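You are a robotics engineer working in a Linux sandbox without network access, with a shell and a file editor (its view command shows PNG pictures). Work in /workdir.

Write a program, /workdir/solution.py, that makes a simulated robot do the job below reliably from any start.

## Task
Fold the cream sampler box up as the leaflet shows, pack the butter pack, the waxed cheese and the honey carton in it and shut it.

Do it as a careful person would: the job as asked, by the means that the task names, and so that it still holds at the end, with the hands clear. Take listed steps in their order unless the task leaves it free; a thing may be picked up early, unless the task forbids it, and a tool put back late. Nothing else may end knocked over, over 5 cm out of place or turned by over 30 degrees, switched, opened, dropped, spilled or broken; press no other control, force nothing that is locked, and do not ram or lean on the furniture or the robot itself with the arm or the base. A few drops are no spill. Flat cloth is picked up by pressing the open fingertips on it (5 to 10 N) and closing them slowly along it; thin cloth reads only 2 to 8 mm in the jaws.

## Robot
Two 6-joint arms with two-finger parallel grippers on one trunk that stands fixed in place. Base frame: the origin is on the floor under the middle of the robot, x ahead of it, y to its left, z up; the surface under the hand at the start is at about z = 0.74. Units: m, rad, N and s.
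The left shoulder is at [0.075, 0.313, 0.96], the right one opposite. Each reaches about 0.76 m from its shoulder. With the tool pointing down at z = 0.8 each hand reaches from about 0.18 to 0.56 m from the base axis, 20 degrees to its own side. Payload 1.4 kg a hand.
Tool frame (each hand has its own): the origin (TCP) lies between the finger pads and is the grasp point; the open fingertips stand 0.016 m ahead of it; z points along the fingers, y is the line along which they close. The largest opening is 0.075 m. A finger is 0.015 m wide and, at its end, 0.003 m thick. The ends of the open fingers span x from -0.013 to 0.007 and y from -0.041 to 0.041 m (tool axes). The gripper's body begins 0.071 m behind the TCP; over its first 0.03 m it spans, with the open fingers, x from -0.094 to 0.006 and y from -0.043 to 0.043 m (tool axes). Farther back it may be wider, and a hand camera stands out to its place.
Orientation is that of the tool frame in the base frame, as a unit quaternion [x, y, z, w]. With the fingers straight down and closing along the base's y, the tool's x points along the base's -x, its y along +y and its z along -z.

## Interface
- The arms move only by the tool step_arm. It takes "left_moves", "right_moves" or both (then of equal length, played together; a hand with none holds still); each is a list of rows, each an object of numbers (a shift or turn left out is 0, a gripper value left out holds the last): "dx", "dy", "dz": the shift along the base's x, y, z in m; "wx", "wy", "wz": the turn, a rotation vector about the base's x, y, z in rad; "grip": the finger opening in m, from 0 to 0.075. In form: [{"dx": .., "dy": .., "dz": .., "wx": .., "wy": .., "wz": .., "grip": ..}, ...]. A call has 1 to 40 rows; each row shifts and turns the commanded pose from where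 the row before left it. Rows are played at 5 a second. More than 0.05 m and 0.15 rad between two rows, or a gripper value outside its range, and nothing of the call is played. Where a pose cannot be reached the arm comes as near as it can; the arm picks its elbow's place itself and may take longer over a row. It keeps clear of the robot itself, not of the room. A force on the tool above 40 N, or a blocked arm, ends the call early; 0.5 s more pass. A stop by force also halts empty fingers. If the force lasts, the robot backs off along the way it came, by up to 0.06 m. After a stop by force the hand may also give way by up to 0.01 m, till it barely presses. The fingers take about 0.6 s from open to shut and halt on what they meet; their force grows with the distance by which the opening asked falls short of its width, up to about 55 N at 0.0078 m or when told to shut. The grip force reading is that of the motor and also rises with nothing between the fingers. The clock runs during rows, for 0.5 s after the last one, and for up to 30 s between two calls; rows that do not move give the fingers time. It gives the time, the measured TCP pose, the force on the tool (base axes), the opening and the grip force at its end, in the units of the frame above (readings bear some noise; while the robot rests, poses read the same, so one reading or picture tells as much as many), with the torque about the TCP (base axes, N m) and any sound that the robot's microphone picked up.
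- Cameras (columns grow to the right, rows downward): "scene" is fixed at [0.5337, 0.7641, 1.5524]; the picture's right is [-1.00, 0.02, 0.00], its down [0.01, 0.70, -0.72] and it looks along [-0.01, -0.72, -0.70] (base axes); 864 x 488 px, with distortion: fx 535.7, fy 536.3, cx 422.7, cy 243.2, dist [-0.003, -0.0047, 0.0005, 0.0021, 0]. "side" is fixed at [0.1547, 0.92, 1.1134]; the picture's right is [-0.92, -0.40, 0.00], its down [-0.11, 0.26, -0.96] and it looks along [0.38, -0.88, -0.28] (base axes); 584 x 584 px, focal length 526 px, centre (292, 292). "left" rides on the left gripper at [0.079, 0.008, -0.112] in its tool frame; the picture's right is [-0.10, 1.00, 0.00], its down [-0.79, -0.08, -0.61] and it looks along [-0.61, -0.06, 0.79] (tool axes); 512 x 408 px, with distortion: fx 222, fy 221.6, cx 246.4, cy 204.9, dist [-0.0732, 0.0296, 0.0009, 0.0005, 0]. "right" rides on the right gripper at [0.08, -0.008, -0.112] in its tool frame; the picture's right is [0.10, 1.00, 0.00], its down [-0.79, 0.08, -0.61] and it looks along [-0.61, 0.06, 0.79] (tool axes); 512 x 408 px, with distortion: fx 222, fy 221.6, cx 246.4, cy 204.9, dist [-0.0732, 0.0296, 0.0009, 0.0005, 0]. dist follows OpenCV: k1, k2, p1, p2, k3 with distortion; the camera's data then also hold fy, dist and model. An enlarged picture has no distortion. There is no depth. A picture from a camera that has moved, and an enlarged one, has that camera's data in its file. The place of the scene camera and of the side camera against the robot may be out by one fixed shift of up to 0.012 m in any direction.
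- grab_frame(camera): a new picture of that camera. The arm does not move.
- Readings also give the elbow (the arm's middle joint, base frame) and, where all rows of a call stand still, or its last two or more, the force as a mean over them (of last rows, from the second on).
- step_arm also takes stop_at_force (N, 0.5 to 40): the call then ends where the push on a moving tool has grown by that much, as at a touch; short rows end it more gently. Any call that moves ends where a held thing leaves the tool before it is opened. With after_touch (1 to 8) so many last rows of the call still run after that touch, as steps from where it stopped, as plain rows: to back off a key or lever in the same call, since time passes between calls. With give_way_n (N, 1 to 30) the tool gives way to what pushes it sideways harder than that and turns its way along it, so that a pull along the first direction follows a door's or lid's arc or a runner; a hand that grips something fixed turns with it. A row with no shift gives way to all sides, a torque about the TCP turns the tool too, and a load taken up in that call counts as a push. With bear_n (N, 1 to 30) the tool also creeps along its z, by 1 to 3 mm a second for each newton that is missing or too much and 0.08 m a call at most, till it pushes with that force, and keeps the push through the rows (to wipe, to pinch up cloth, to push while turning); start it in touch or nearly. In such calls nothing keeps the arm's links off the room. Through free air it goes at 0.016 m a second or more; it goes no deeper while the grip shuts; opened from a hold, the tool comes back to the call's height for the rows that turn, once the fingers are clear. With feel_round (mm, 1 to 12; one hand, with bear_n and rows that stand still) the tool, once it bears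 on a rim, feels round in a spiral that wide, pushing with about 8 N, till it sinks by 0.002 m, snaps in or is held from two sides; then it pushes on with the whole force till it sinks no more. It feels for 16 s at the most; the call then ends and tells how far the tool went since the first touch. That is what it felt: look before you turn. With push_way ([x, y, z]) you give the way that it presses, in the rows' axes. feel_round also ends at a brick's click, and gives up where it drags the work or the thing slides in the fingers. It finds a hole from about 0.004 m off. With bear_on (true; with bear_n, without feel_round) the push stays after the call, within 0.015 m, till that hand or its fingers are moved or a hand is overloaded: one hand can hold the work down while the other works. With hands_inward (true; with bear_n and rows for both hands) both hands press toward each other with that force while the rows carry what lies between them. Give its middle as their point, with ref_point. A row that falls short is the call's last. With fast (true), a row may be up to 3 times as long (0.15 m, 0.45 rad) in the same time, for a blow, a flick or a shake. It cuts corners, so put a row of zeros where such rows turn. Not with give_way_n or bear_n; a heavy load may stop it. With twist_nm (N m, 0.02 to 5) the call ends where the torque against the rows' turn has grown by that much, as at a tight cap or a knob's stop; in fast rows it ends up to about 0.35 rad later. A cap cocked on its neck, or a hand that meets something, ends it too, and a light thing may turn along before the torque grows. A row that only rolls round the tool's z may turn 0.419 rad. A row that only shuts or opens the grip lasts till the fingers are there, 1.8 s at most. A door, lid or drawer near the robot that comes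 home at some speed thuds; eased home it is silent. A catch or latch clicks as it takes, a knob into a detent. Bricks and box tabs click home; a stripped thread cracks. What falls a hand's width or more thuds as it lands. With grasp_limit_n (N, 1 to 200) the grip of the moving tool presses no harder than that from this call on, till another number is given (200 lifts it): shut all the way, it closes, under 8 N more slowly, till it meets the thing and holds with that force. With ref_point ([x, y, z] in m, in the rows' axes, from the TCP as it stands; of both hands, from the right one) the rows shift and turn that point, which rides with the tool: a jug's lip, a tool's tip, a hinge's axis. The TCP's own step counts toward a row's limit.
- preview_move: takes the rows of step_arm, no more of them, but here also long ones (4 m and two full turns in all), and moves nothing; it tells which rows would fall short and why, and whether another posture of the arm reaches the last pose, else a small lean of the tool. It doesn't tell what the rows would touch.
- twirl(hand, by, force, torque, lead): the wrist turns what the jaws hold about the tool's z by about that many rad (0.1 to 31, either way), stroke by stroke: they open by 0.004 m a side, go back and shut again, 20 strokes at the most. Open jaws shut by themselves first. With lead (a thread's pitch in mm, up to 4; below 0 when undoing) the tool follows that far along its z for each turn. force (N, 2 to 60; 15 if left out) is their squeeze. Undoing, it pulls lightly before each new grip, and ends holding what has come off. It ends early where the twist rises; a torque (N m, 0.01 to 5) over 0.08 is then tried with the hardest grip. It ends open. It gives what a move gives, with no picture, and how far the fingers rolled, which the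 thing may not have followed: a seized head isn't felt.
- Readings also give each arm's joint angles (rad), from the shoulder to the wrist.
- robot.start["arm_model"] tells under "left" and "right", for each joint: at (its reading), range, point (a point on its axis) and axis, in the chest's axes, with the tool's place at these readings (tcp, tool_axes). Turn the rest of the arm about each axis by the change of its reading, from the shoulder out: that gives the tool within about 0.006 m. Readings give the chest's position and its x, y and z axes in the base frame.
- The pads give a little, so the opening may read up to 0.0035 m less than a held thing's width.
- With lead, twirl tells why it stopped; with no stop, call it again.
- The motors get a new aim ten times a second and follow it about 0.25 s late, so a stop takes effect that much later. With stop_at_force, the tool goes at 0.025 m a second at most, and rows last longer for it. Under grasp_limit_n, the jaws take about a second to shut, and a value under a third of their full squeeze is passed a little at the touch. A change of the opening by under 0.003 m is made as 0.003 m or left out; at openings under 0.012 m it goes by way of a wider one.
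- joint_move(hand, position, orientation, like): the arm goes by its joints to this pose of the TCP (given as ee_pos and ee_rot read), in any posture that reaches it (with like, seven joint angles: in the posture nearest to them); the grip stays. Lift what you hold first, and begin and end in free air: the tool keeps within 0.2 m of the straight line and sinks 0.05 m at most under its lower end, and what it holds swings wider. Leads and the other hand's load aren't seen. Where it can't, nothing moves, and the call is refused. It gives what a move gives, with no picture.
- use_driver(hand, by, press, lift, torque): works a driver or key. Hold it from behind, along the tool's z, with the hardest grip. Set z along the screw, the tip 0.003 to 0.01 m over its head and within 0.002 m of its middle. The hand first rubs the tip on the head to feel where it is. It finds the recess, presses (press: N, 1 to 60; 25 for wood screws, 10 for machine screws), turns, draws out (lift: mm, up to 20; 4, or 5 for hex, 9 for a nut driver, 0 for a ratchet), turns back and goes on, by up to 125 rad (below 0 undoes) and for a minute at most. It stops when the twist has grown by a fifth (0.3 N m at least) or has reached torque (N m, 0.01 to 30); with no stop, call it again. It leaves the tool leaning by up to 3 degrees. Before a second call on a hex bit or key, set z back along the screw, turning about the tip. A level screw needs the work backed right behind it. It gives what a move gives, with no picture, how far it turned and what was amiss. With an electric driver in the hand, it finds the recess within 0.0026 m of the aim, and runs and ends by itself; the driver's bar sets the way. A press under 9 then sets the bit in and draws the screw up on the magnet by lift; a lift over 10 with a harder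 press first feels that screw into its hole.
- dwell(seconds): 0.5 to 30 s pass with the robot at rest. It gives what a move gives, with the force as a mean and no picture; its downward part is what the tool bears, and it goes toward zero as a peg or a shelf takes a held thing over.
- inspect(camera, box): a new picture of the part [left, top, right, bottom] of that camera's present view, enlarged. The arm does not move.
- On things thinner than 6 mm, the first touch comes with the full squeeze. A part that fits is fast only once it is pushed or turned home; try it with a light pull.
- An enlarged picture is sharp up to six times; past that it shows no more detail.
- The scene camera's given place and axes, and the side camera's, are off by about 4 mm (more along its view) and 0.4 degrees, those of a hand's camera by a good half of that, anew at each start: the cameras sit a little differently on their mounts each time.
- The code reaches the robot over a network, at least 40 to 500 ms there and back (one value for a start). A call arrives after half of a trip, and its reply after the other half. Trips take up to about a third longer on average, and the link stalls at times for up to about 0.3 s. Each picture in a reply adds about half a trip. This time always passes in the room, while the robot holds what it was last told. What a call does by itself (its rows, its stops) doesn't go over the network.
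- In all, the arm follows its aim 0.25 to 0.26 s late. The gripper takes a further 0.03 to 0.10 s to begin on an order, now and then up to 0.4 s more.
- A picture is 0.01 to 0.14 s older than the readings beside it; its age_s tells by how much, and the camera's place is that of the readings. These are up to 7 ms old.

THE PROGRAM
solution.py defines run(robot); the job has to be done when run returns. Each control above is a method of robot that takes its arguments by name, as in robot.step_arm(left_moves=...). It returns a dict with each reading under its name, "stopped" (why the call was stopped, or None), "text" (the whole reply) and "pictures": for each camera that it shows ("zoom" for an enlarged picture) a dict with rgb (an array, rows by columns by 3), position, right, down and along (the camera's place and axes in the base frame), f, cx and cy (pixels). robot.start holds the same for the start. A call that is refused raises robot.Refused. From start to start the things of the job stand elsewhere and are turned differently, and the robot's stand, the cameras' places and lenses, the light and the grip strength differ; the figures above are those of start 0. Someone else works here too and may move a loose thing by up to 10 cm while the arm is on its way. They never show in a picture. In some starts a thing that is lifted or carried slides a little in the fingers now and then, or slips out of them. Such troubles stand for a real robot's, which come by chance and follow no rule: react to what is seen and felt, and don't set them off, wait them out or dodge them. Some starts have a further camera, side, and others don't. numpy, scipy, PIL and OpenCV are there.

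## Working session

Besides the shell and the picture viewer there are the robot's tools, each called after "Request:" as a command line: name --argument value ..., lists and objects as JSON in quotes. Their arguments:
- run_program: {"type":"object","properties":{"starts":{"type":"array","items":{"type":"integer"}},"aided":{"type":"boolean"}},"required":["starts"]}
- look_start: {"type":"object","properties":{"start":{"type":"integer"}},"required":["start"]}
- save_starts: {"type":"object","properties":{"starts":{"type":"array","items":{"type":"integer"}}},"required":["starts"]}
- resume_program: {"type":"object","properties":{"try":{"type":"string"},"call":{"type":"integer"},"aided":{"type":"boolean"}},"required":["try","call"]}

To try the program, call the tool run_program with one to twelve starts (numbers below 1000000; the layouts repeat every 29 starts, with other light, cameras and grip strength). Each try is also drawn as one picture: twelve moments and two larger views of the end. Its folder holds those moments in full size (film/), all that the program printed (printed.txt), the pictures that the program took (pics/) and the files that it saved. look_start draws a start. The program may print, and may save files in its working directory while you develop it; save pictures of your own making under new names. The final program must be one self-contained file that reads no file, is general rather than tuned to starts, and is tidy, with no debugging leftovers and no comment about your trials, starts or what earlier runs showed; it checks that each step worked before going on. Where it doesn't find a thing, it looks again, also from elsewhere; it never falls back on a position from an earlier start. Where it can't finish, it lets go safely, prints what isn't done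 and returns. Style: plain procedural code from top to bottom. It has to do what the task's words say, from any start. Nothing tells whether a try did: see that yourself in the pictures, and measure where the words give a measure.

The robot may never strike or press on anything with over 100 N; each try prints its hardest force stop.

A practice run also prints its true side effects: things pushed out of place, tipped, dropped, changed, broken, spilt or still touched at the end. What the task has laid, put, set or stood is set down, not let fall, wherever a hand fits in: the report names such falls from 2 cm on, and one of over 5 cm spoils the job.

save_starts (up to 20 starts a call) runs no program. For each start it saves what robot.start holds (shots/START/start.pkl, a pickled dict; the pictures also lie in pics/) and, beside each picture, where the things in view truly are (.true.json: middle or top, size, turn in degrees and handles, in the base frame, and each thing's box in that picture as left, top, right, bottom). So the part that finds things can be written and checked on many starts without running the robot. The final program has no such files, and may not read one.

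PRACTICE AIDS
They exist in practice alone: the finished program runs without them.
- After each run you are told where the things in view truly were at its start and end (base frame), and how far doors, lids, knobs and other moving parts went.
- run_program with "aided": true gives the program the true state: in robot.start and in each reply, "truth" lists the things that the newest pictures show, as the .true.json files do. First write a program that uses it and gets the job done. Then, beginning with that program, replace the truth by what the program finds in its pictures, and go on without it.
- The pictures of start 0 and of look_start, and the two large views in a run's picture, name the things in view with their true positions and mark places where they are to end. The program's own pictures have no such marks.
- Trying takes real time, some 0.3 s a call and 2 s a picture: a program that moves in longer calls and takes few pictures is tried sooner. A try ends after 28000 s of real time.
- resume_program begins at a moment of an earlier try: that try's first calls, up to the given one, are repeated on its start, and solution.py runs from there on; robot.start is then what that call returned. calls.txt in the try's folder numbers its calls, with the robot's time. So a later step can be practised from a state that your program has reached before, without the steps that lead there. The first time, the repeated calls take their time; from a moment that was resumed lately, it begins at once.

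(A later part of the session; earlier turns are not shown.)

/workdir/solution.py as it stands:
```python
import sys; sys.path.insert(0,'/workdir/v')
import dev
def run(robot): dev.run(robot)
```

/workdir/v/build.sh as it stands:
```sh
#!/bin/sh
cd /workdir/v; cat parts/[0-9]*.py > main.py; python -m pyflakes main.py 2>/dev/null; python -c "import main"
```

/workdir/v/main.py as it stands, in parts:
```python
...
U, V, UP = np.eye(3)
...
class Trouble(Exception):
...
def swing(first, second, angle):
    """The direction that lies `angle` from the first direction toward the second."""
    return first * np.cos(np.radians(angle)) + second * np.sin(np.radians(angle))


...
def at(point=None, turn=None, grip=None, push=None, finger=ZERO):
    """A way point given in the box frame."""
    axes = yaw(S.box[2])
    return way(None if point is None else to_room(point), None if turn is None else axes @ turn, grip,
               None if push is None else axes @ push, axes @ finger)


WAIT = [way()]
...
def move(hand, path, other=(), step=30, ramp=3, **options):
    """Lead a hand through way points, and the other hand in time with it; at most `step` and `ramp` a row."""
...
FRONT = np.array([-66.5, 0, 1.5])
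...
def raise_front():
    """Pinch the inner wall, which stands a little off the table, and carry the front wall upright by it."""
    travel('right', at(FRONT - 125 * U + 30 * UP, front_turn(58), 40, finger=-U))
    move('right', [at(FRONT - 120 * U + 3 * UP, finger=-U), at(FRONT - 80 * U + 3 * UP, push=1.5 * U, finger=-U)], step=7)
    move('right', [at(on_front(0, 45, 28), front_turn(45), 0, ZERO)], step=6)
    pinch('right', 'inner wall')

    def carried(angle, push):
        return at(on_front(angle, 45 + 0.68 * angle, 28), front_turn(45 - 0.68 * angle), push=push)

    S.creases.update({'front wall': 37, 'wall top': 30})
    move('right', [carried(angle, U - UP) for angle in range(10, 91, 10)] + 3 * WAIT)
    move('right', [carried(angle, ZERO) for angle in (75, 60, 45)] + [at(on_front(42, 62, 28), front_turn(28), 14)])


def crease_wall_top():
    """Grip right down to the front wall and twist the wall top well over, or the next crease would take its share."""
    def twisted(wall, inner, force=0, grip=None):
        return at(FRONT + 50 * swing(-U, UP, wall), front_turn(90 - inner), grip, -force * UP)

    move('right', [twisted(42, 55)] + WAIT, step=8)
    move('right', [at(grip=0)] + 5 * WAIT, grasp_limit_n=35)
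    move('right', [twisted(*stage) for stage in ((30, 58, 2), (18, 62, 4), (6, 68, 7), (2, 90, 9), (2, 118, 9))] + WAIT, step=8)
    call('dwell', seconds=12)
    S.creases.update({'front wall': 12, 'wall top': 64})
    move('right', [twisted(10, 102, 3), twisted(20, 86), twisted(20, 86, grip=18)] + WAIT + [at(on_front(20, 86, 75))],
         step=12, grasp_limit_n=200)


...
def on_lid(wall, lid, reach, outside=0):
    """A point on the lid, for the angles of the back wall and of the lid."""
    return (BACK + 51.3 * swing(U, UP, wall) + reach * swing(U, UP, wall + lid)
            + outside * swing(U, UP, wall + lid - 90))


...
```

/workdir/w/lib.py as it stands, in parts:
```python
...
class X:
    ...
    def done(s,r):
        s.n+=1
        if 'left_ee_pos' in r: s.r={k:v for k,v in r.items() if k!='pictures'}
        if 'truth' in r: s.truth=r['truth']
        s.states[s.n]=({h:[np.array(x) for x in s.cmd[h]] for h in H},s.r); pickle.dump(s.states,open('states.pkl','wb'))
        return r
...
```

```bash
cd /workdir; cat v/parts/5_lid.py v/parts/9_run.py
```

```text
# ---------------------------------------------------------------- folding the lid

BACK = np.array([66.5, 0, 1.5])
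GRIP_ON_FRONT = np.array([-63.0, 0, 35])


def on_lid(wall, lid, reach, outside=0):
    """A point on the lid, for the angles of the back wall and of the lid."""
    return (BACK + 51.3 * swing(U, UP, wall) + reach * swing(U, UP, wall + lid)
            + outside * swing(U, UP, wall + lid - 90))


def lid_turn(angle):
    return lean(U, angle, across(U))


def grip_front_wall():
    stand_by('left')
    travel('right', at(GRIP_ON_FRONT + 40 * UP, lid_turn(0), 36))
    move('right', [at(GRIP_ON_FRONT)], step=15)
    pinch('right', 'front wall', 5, 13)


def lift_lid():
    """Lift the box to get a finger under the lid, and raise back wall and lid, which then stay off the table."""
    watch_box('right', ['back wall'])
    if S.creases['back wall'] + S.creases['lid'] > 9:
        return
    grip_front_wall()
    travel('left', at(305 * U + 60 * UP, lid_turn(48), 0))
    move('right', [at(GRIP_ON_FRONT + 14 * UP, lid_turn(-7), push=UP)] + WAIT)
    move('left', [at(302 * U + 8 * UP), at(260 * U + 8 * UP)], step=15)

    def under(angle):
        return at(on_lid(angle, 0, 142), lid_turn(np.interp(angle, (10, 60), (50, 60))), push=swing(UP, -U, angle))

    move('left', [under(5), under(10)], [at(GRIP_ON_FRONT, lid_turn(0), push=ZERO), at(push=-6 * UP)])
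    move('left', [under(angle) for angle in range(15, 61, 5)] + 3 * WAIT)
    move('left', [under(angle) for angle in range(60, 11, -8)] + [at(312 * U + 40 * UP, push=ZERO)], [at(push=ZERO)])
    move('right', [at(grip=36)] + 2 * WAIT + [at(GRIP_ON_FRONT + 60 * UP)])
    expect('left', {'back wall': 16}, 8)


def fold_rim(hand, hinge, out, held, tilt, top):
    """Slip a finger under a wing or the flap, pin the lid to the table with the other hand, and sweep it over."""
    def over_lid(angle, push=ZERO):
        point = on_lid(angle, 0, held[0] - 117.8) + held[1] * V + 1.5 * UP
        return at(point, lean(-out, tilt, across(out)), 0, push)

    other = OTHER[hand]
    stand_by(other)
    slip_under(hand, hinge, out, 29)
    travel(other, over_lid(45))
    move(other, [over_lid(angle) for angle in (35, 25, 15, 8, 4)] + [over_lid(0, -3 * UP)] + WAIT + [at(push=-20 * UP)],
         step=9, ramp=4)
    sweep(hand, hinge, out, 29, top, 12)
    move(other, [at(push=ZERO)] + [over_lid(angle) for angle in (10, 20, 30, 40, 50)], ramp=8)


def fold_flap():
    """Fold the flap only a little past square: it must stay springy to hold the lid shut."""
    watch_box('left', ['flap'])
    for top in (102, 114):
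        if S.creases['flap'] < 48:
            fold_rim('left', 240 * U + 1.5 * UP, U, (170, 0), 25, top)
            expect('right', {'flap': 55}, 25)


def fold_wing(hand):
    """Fold a wing flat on the lid, so that it rests just past square."""
    name, out = hand + ' wing', SIGN[hand] * V
    watch_box(hand, [name])
    if S.creases[name] < 85:
        fold_rim(hand, 190 * U + 97.3 * out + 1.5 * UP, out, (172, -35 * SIGN[hand]), 15, 168)
        expect(OTHER[hand], {name: 99}, 14)


def raised(slope):
    """The angles of back wall and lid at a slope of the lid: the wall gives first, until it stands upright."""
    wall = min(slope - S.creases['lid'], 90)
    return wall, slope - wall


def behind_lid(slope, force):
    return at(on_lid(*raised(slope), max(70, 102 - 0.62 * slope), 3), lid_turn(55), push=force * swing(UP, -U, slope))


def push_lid_up(top):
    """Hold the box by its front wall, and push the back wall and the lid up from behind."""
    grip_front_wall()
    travel('left', at(295 * U + 60 * UP, lid_turn(55), 0))
    move('left', [at(280 * U + 20 * UP), at(200 * U + 16 * UP)], [at(push=-5 * UP)])
    move('left', [behind_lid(slope, np.interp(slope, (50, 100, 115), (1, 2, 3))) for slope in np.linspace(20, top, 7)]
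         + WAIT, [at(push=2 * U - 5 * UP)], step=15)


def fold_back_wall():
    """Fold the back wall upright against the ears; it springs halfway back, which leaves the box open."""
    watch_box('right', ['back wall'])
    if S.creases['back wall'] < 28:
        push_lid_up(97)
        move('left', [behind_lid(slope, 0) for slope in (80, 65, 50, 35)] + [at(260 * U + 60 * UP)], [at(push=ZERO)])
        move('right', [at(grip=36)] + 2 * WAIT + [at(GRIP_ON_FRONT + 60 * UP)])
        expect('right', {'back wall': 40}, 12)


# ---------------------------------------------------------------- packing

# For each thing: where across the box it is let down, and where it is then slid to.
SLOTS = {'butter pack': (0, 0), 'waxed cheese': (60, 54), 'honey carton': (-60, -53)}


def seen_in_slot(view, name):
    """Whether a thing's colour spans most of the place where it belongs in the box."""
    low, high = ITEMS[name].warm
    colour = ((view.warm < 0.62) & (view.pale > 0.7) if name == 'waxed cheese'
              else (view.warm > low) & (view.warm < high) & (view.pale < 0.74))
    disc = np.array([radius * swing(U, V, angle) for radius in range(10, 30, 2) for angle in range(0, 360, 6)])
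    pixels = project(view, to_room(np.array([3, SLOTS[name][1], 35])) + disc[None])
    seen = disc[sample(colour, pixels)[0] > 0.5, :2]
    return len(seen) > 40 and cv2.contourArea(cv2.convexHull(np.float32(seen))) > 1400


def pack(name):
    """Bring a thing to the side of the box, lift it over the wall and set it into its place."""
    if seen_in_slot(watch_box('left', target=ZERO), name):
        return
    hand, heading = hover_over(name)
    final = wrap(S.box[2]) - (0 if name == 'butter pack' else SIGN[hand] * 90)
    beside, above, end = (to_room(np.array([3, side, 14])) for side in (SIGN[hand] * 170, *SLOTS[name]))
    fetch(hand, name, heading, beside, final)
    move(hand, [way(beside + 74 * UP), way(above + 74 * UP), way(above + 56 * UP)] + WAIT, step=20)
    move(hand, [way(above + 18 * UP)] + 2 * WAIT, step=7)
    if fingertip(hand)[2] > 41:
        move(hand, [way(above + 74 * UP), way(beside + 74 * UP), way(beside + 25 * UP)], step=20)
        put_down(hand, name, beside - 4 * UP)
        raise Trouble(f'the {name} does not go down into its place')
    move(hand, [way(above + 3 * UP), way(end + 2 * UP)], step=7)
    put_down(hand, name, end - UP)
    if not seen_in_slot(watch_box(hand, target=ZERO), name):
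        raise Trouble(f'the {name} is not in its place')


# ---------------------------------------------------------------- shutting

def on_flap(wall, lid, flap, reach):
    return on_lid(wall, lid, 122.2) + reach * swing(U, UP, wall + lid + flap) + 1.5 * swing(U, UP, wall + lid + flap - 90)


def stand_lid_up():
    """Stand the lid up from behind, and bring the right hand over the flap."""
    if S.creases['back wall'] + S.creases['lid'] < 65:
        push_lid_up(115)
        move('left', [behind_lid(107, 1)], [at(push=ZERO)])
        move('right', [at(grip=28)] + 2 * WAIT + [at(GRIP_ON_FRONT + 40 * UP), at(-105 * U + 130 * UP)])
    else:
        travel('left', at(190 * U + 110 * UP, lid_turn(55), 0))
        move('left', [behind_lid(slope, 1) for slope in (80, 95, 107)], step=10)
    travel('right', at(on_flap(*raised(104), S.creases['flap'], 26) + 25 * UP, lid_turn(0), 40, finger=-U), 220)


def back_the_box():
    """Bear the lid halfway down by its flap, and set the left fingers behind the box, on the table and at the wall."""
    move('right', [at(on_flap(*raised(slope), flap, 27), push=-down * UP, finger=-U) for slope, flap, down
                   in ((104, S.creases['flap'], 0), (118, 60, 1.5), (128, 62, 1.7), (137, 64, 1.7))] + WAIT, step=10)
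    move('left', [at(125 * U + 120 * UP, push=ZERO), at(150 * U + 30 * UP, lid_turn(38), 70, finger=U),
                  at(138 * U + 10 * UP, finger=U)], step=20)
    move('left', [at(120 * U + 6 * UP, finger=U), at(120 * U, push=-3 * UP, finger=U), at(push=-15 * UP)], step=7)


def lower_lid(*stages):
    """Lead one finger on the lid and one on the flap through stages; give the height that is left."""
    for lid, flap, reach, inward in stages:
        rear = on_lid(90, lid, 70, 1.5)
        span = rear - on_flap(90, lid, flap, reach) - inward * U
        turn = lid_turn(-np.degrees(np.arctan2(span[2], span[0])))
        lag = bear(rear, turn, np.linalg.norm(span), U, (0, 0, -13), (6, 0, -1.5))
    return -lag[2]


def tuck_flap():
    """Bend the flap in as the lid comes down; where it lands on the front wall, rise and bend it farther."""
    lower_lid((54, 78, 28, 1), (58, 92, 28, 2))
    for inward in (4, 7, 10):
        lower_lid((62, 100, 28, inward), (66, 104, 28, inward), (69, 104, 28, inward), (72, 102, 27, inward))
        if lower_lid((76, 100, 23, inward), (81, 97, 14, inward / 2)) < 7:
            lower_lid((86, 93, 5, -3), (90, 90, -4, -5))
            return
        move('right', [at(push=3 * U - 2 * UP)])
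    raise Trouble('the flap does not go in')


def shut():
    """Shut the lid with its flap inside the front wall, and see that it stays shut."""
    watch_box('right', ['back wall', 'lid'])
    stand_lid_up()
    back_the_box()
    S.creases.update({'back wall': 50, 'lid': 45})
    tuck_flap()
    move('right', 5 * WAIT + [at(push=ZERO), at(10 * U + 125 * UP, finger=U), at(-140 * U + 220 * UP)], step=20, ramp=8)
    move('left', [at(push=ZERO), at(160 * U + 30 * UP, finger=U), at(280 * U + 200 * UP)], ramp=8)
    call('dwell', seconds=10)
    expect('left', {'back wall': 90, 'lid': 90}, 8)


# ---------------------------------------------------------------- the job

def begin(robot):
    S.robot, S.reading, S.heard, S.carrying = robot, robot.start, '', False
    S.arm = {hand: read_arm_model(hand) for hand in HANDS}
    S.mount = {hand: read_mount(hand) for hand in HANDS}
    S.errors = {hand: USUAL for hand in HANDS}
    S.tint = {hand: (1, 1, 120) for hand in HANDS}
    S.aim, S.adrift, S.items, S.rounds = {}, set(), {}, []
    S.box, S.creases = np.array([450.0, 0, 0]), dict.fromkeys(CREASES, 0.0)
    S.near, S.far = 0, 900
    for hand in HANDS:
        aim_at_motors(hand, motor_angles(hand), width(hand))


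def attempt(place, step, *arguments):
    """Do a step; where it goes wrong, let go, put the box back if it has strayed, and do it anew. Tell if it was done."""
    for number in range(4):
        try:
            if number and place:
                fetch_back(place)
            step(*arguments)
            return True
        except (Trouble, S.robot.Refused) as trouble:
            print(f'{step.__name__}: {trouble}')
            let_go()
    return False


# Each step with its name and the place that the box should have for it.
STEPS = [('finding the box and the things', None, survey),
         ('making room', None, clear_table),
         ('laying the box square', None, square_blank),
         ('measuring the box', None, refine_arms),
         ('the right side', lengthwise, fold_side, 'right'),
         ('the left side', lengthwise, fold_side, 'left'),
         ('the right back ear', lengthwise, fold_back_ear, 'right'),
         ('the left back ear', lengthwise, fold_back_ear, 'left'),
         ('turning the box for the front', None, turn_box, crosswise),
         ('the left front ear', crosswise, fold_front_ear, 'left'),
         ('the right front ear', crosswise, fold_front_ear, 'right'),
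         ('the front wall', crosswise, fold_front),
         ('lifting the lid', crosswise, lift_lid),
         ('the flap', crosswise, fold_flap),
         ('turning the box for the wings', None, turn_box, lengthwise),
         ('the left wing', lengthwise, fold_wing, 'left'),
         ('the right wing', lengthwise, fold_wing, 'right'),
         ('turning the box for the back wall', None, turn_box, crosswise),
         ('the back wall', crosswise, fold_back_wall),
         ('turning the box for packing', None, turn_box, lengthwise),
         *((f'packing the {name}', lengthwise, pack, name) for name in SLOTS),
         ('turning the box for shutting', None, turn_box, crosswise),
         ('shutting the box', crosswise, shut)]


def run(robot):
    begin(robot)
    let_go()
    for number, (_, *step) in enumerate(STEPS):
        if not attempt(*step):
            print('Not done:', ', '.join(name for name, *_ in STEPS[number:]))
            return
    stand_by('left')
    print('The box is folded, packed and shut.')
```

```bash
cd /workdir; ls runs | tail -30; cat v/dev.py | head -150
```

```text
099_start14
099_start15
099_start16
100_start11
100_start14
100_start17
100_start18
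100_start19
100_start8
101_start17
102_start13
102_start17
102_start18
102_start19
102_start30
102_start8
103_start31
103_start32
104_start18
105_start18
106_start33
106_start34
106_start35
106_start36
106_start37
106_start38
106_start39
106_start40
106_start41
106_start42
"""dev harness: wraps the robot, logs truth against estimates, checkpoints"""
import sys,pickle,glob,os,time,traceback,copy,numpy as np
sys.path.insert(0,'/workdir/v')
import main as M
S=M.S
np.set_printoptions(precision=1,suppress=True,linewidth=220)
SH={'right side':'Rs','left side':'Ls','right front ear':'Rfe','left front ear':'Lfe','right back ear':'Rbe','left back ear':'Lbe','front wall':'fw','wall top':'wt','inner wall':'iw','back wall':'bw','lid':'lid','right lid wing':'Rw','left lid wing':'Lw','lid flap':'fl','right wing':'Rw','left wing':'Lw','flap':'fl'}
D=M.Record(n=0,truth={},f=None,t=None,ang={},gauge=np.zeros(3),step='')
def log(*a): print(*a,file=D.f,flush=True)
def tbox():
    t=D.truth.get('cream sampler box'); return np.array([t['centre'][0]*1000,t['centre'][1]*1000,t['yaw']+90]) if t else np.zeros(3)
def angs(a,keys=None): return ' '.join(f'{k}={v:.0f}' for k,v in a.items() if abs(v)>1.5 and (keys is None or k in keys))
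class Proxy:
    def __init__(s,r): s._r=r; s.start=r.start; s.Refused=r.Refused; s.note(r.start)
    def note(s,r):
        for t in r.get('truth') or []:
            D.truth[t['name']]=t
            if 'now' in t: D.ang[SH[t['name'][18:]]]=t['now']
    def __getattr__(s,k):
        def f(**kw):
            D.n+=1
            try: r=getattr(s._r,k)(**kw)
            except s.Refused as e: log(D.n,'REFUSED',k,e); raise
            s.note(r)
            for key in r:
                if 'reach' in key or key=='heard' or (key=='stopped' and r[key]): log(' ',D.n,'*',where(),key,r[key])
            return r
        return f
def where():
    st=[f for f in traceback.extract_stack() if not f.filename.endswith('dev.py') and f.name not in('call','play','move','travel','picture','look','attempt')]
    return f'{st[-1].name}:{st[-1].lineno}'
def wrapf(name,after):
    f=getattr(M,name)
    def g(*a,**k):
        r=f(*a,**k); after(r,*a,**k); return r
    g.__name__=name; setattr(M,name,g)
def after_move(r,hand,path,other=(),**k):
    o=f'{D.n} {where()}'
    for h in ([hand,M.OTHER[hand]] if other else [hand]):
        a=S.aim[h]; tip=M.fingertip(h); want=M.to_box(a.tcp+a.turn@M.finger_offset(a.jaw,a.grip))
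        o+=f" {h[0].upper()}{tip} e{want-tip} F{M.yaw(-S.box[2])@S.reading[h+'_contact_force']} w{M.width(h):.1f}"+(f"/{S.reading[h+'_finger_force']:.0f}N" if M.width(h)>1 and S.reading[h+'_finger_force']>2 else '')
    b=tbox()+D.gauge; t=D.truth.get('cream sampler box',{})
    ch={k:v for k,v in D.ang.items() if abs(v-D.last.get(k,0))>1.5}; D.last.update(ch)
    for n in M.ITEMS:
        q=D.truth.get(n)
        if q:
            c=np.r_[np.array(q['centre'])*1000-(0,0,740),q.get('yaw',0),q.get('tilt',0)]
            if np.abs(c-D.last.get(n,0))[[0,1,2,4]].max()>2.5: o+=f' {n[:3]}{c.round().astype(int)}'; D.last[n]=c
    print(o,'box',M.to_box(np.r_[b[:2],0])[:2],round(M.wrap(b[2]-S.box[2])),*([f"tilt{t['tilt']}"] if t.get('tilt') else []),' '.join(f'{k}={v:.0f}' for k,v in ch.items()),file=D.t,flush=True)
def after_box(r,view,loose=()):
    d=S.box-tbox()-D.gauge; d[2]=M.wrap(d[2]); est={SH[k]:v for k,v in S.creases.items()}
    log(' ',D.n,'box',view.hand[0],'ok' if r else 'FAIL',f'{D.fit.share:.2f}/{D.fit.count}',S.box,'err',d,' '.join(f'{k}={est[k]:.0f}/{D.ang.get(k,0):.0f}' for k in est if abs(est[k]-D.ang.get(k,0))>6 or k in [SH[x] for x in loose]))
def after_cal(r,rounds):
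    D.gauge=r[1]-tbox(); D.gauge[2]=M.wrap(D.gauge[2]); log(' ',D.n,'cal',r[2],'gauge',D.gauge)
def after_item(r,name):
    t=D.truth[name]; log(' ',D.n,name[:6],S.items[name],'err',S.items[name][:2]-D.gauge[:2]-np.array(t['centre'][:2])*1000,round(M.wrap(S.items[name][2]-t.get('yaw',0),M.ITEMS[name].period)))
def items():
    b=tbox(); o=''
    for n in M.ITEMS:
        t=D.truth.get(n)
        if t: o+=f" {n[:3]}{M.yaw(-b[2])@(np.array(t['centre'])*1000-np.r_[b[:2],740])}"+(f"tilt{t['tilt']}" if t.get('tilt') else '')
    return o
def install():
    wrapf('move',after_move); wrapf('locate_box',after_box); wrapf('calibrate',after_cal); wrapf('hover_over',after_item)
    wrapf('fit_outline',lambda r,*a:setattr(D,'fit',r))
    wrapf('locate_blank',lambda r,v,*a:r or log(' ',D.n,'blank FAIL',v.hand,D.fit.share,D.fit.count))
    wrapf('map_table',lambda r:(log('  near',S.near,'far',S.far),[after_item(0,n) for n in M.ITEMS]))
    M.print=lambda *a:log(' ',D.n,'!!',*a)
def save():
    st={k:v for k,v in vars(S).items() if k not in('robot','reading','watched')}; st['reading']={k:v for k,v in S.reading.items() if k!='pictures'}
    st['rounds']=[[M.Record(**{k:v for k,v in vars(f).items() if k not in('green','warm','pale','bright','table','card')}) for f in r] for r in S.rounds]
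    pickle.dump((st,{k:v for k,v in vars(D).items() if k not in('f','t','fit')}),open(f'ck_{D.n}.pkl','wb'))
def once(place,step,*a):
    try: step(*a); return True
    except M.Trouble as e: log(' ',D.n,'!!',e); return False
def run(robot,resume=None,first=0,last=99,steps=None,single=False):
    D.f=open('log.txt','w'); D.t=open('trace.txt','w'); D.last={}; install(); px=Proxy(robot)
    try:
        if robot.start['time']>0:
            for f in sorted(glob.glob('/workdir/runs/*/ck_*.pkl'))[::-1]:
                st,d=pickle.load(open(f,'rb'))
                if abs(st['reading']['time']-robot.start['time'])<1.2 and all(np.allclose(st['reading'][k],robot.start[k],atol=2e-3) for k in('left_ee_pos','right_ee_pos')): break
            else: raise Exception('no checkpoint')
            if not first: first=[int(l.split()[1]) for l in open(os.path.dirname(f)+'/log.txt') if l.startswith('==') and f" n={d['n']} " in l][0]+1
            vars(S).update(st); vars(D).update(d); S.robot=px; S.adrift=getattr(S,'adrift',set()); S.carrying=False
        else: M.begin(px); M.let_go()
        for i,(name,*step) in list(enumerate(steps or M.STEPS))[first:last+1]:
            t=time.process_time(); ok=(once if single else M.attempt)(*step); save()
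            log(f'== {i} {name} {"ok" if ok else "FAILED"} n={D.n} t={S.reading["time"]:.0f} cpu={time.process_time()-t:.0f}',tbox(),angs(D.ang),items() if 'pack' in name or 'shut' in name else '')
            if not ok: break
    except Exception: log(traceback.format_exc()[-1500:])
```

View /workdir/start0/pics/000_scene.png

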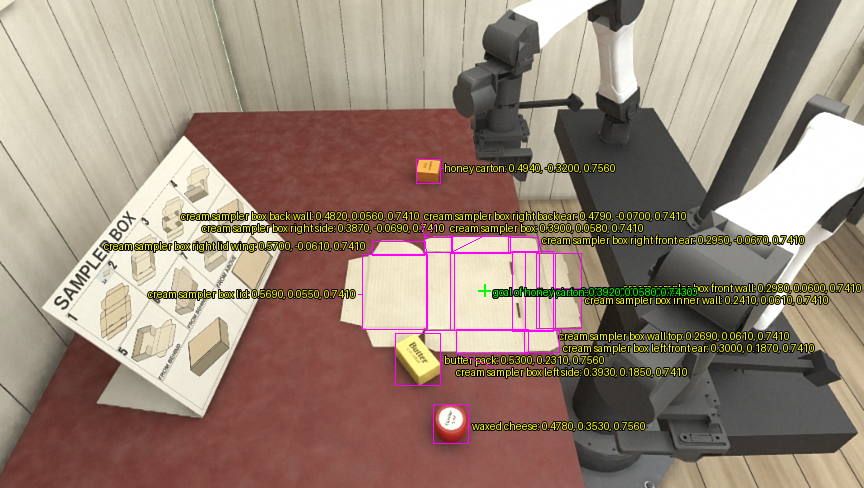

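```bash
cd /workdir; cat > w/lint.py <<'E'
import ast,re,collections
src=open('/workdir/v/main.py').read()
for i,l in enumerate(src.split('\n'),1):
    if len(l)>120: print('long',i,len(l),l.strip()[:70])
t=ast.parse(src)
loads=collections.Counter(n.id for n in ast.walk(t) if isinstance(n,ast.Name) and isinstance(n.ctx,ast.Load))
for n in t.body:
    names=[n.name] if isinstance(n,(ast.FunctionDef,ast.ClassDef)) else [x.id for x in ast.walk(n) if isinstance(x,ast.Name) and isinstance(x.ctx,ast.Store) and isinstance(n,ast.Assign)]
    for k in names:
        if not loads[k] and k!='run': print('unused',k)
    if isinstance(n,ast.FunctionDef):
        L={x.id for x in ast.walk(n) if isinstance(x,ast.Name) and isinstance(x.ctx,ast.Load)}
        St={x.id for x in ast.walk(n) if isinstance(x,ast.Name) and isinstance(x.ctx,ast.Store)}|{a.arg for x in ast.walk(n) if isinstance(x,ast.arguments) for a in x.args}
        for k in St-L-{'_'}: print('unused local',n.name,k)
al={x.attr for x in ast.walk(t) if isinstance(x,ast.Attribute) and isinstance(x.ctx,ast.Load)}
for k in {x.attr for x in ast.walk(t) if isinstance(x,ast.Attribute) and isinstance(x.ctx,ast.Store)}-al: print('attr never read',k)
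E
python w/lint.py; cat w/ed.py; grep -n "#" v/main.py | grep -v -- "-----"
```

```text
long 1193 122 move('right', [at(FRONT - 120 * U + 3 * UP, finger=-U), at(FRONT - 80 
long 1212 128 move('right', [twisted(*stage) for stage in ((30, 58, 2), (18, 62, 4),
long 1446 122 return on_lid(wall, lid, 122.2) + reach * swing(U, UP, wall + lid + fl
long 1521 122 """Do a step; where it goes wrong, let go, put the box back if it has 
import re
def sub(f,a,b):
    p='/workdir/v/parts/'+f; s=open(p).read(); assert s.count(a)==1,(f,a,s.count(a)); open(p,'w').write(s.replace(a,b))
def fn(f,name,new):
    p='/workdir/v/parts/'+f; s=open(p).read(); m=re.search(r'^def '+name+r'\(.*?(?=^\n\n|\Z)',s,re.S|re.M); open(p,'w').write(s[:m.start()]+new.lstrip('\n')+s[m.end():])
27:# How an arm differs from its readings: joint offsets, flex, shift and tilt of its mount, and of its camera.
631:# Shape, the width that is gripped, the turn that leaves it alike, the grip force, and its ratio of green to red.
674:            # From afar the thin red rim of the cheese fades into its label.
684:# Places of the left fingertips, and the hand's roll, for pictures of the flat blank; the right hand mirrors them.
687:# Places of the left fingertips, the spot that is looked at and the roll, for pictures of the things on the table.
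998:        # The lid must have swung clear of what stands beyond it before the box moves away from the robot.
1408:# For each thing: where across the box it is let down, and where it is then slid to.
1534:# Each step with its name and the place that the box should have for it.
```

```bash
cd /workdir; python - <<'E'
import sys; sys.path.insert(0,'w'); from ed import *
sub('4_fold.py',"""    move('right', [at(FRONT - 120 * U + 3 * UP, finger=-U), at(FRONT - 80 * U + 3 * UP, push=1.5 * U, finger=-U)], step=7)
""","""    move('right', [at(FRONT - 120 * U + 3 * UP, finger=-U), at(FRONT - 80 * U + 3 * UP, push=1.5 * U, finger=-U)],
         step=7)
""")
sub('4_fold.py',"""    move('right', [twisted(*stage) for stage in ((30, 58, 2), (18, 62, 4), (6, 68, 7), (2, 90, 9), (2, 118, 9))] + WAIT, step=8)
""","""    stages = (30, 58, 2), (18, 62, 4), (6, 68, 7), (2, 90, 9), (2, 118, 9)
    move('right', [twisted(*stage) for stage in stages] + WAIT, step=8)
""")
sub('5_lid.py',"""    return on_lid(wall, lid, 122.2) + reach * swing(U, UP, wall + lid + flap) + 1.5 * swing(U, UP, wall + lid + flap - 90)
""","""    slope = wall + lid + flap
    return on_lid(wall, lid, 122.2) + reach * swing(U, UP, slope) + 1.5 * swing(U, UP, slope - 90)
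""")
sub('9_run.py','''"""Do a step; where it goes wrong, let go, put the box back if it has strayed, and do it anew. Tell if it was done."""''','''"""Do a step, and tell if it was done. After trouble, let go, put a strayed box back and do the step anew."""''')
E
sh v/build.sh; python w/lint.py; cp v/main.py solution.py; cp v/main.py v/snap/main_107.py
```

```text
(no output)
```

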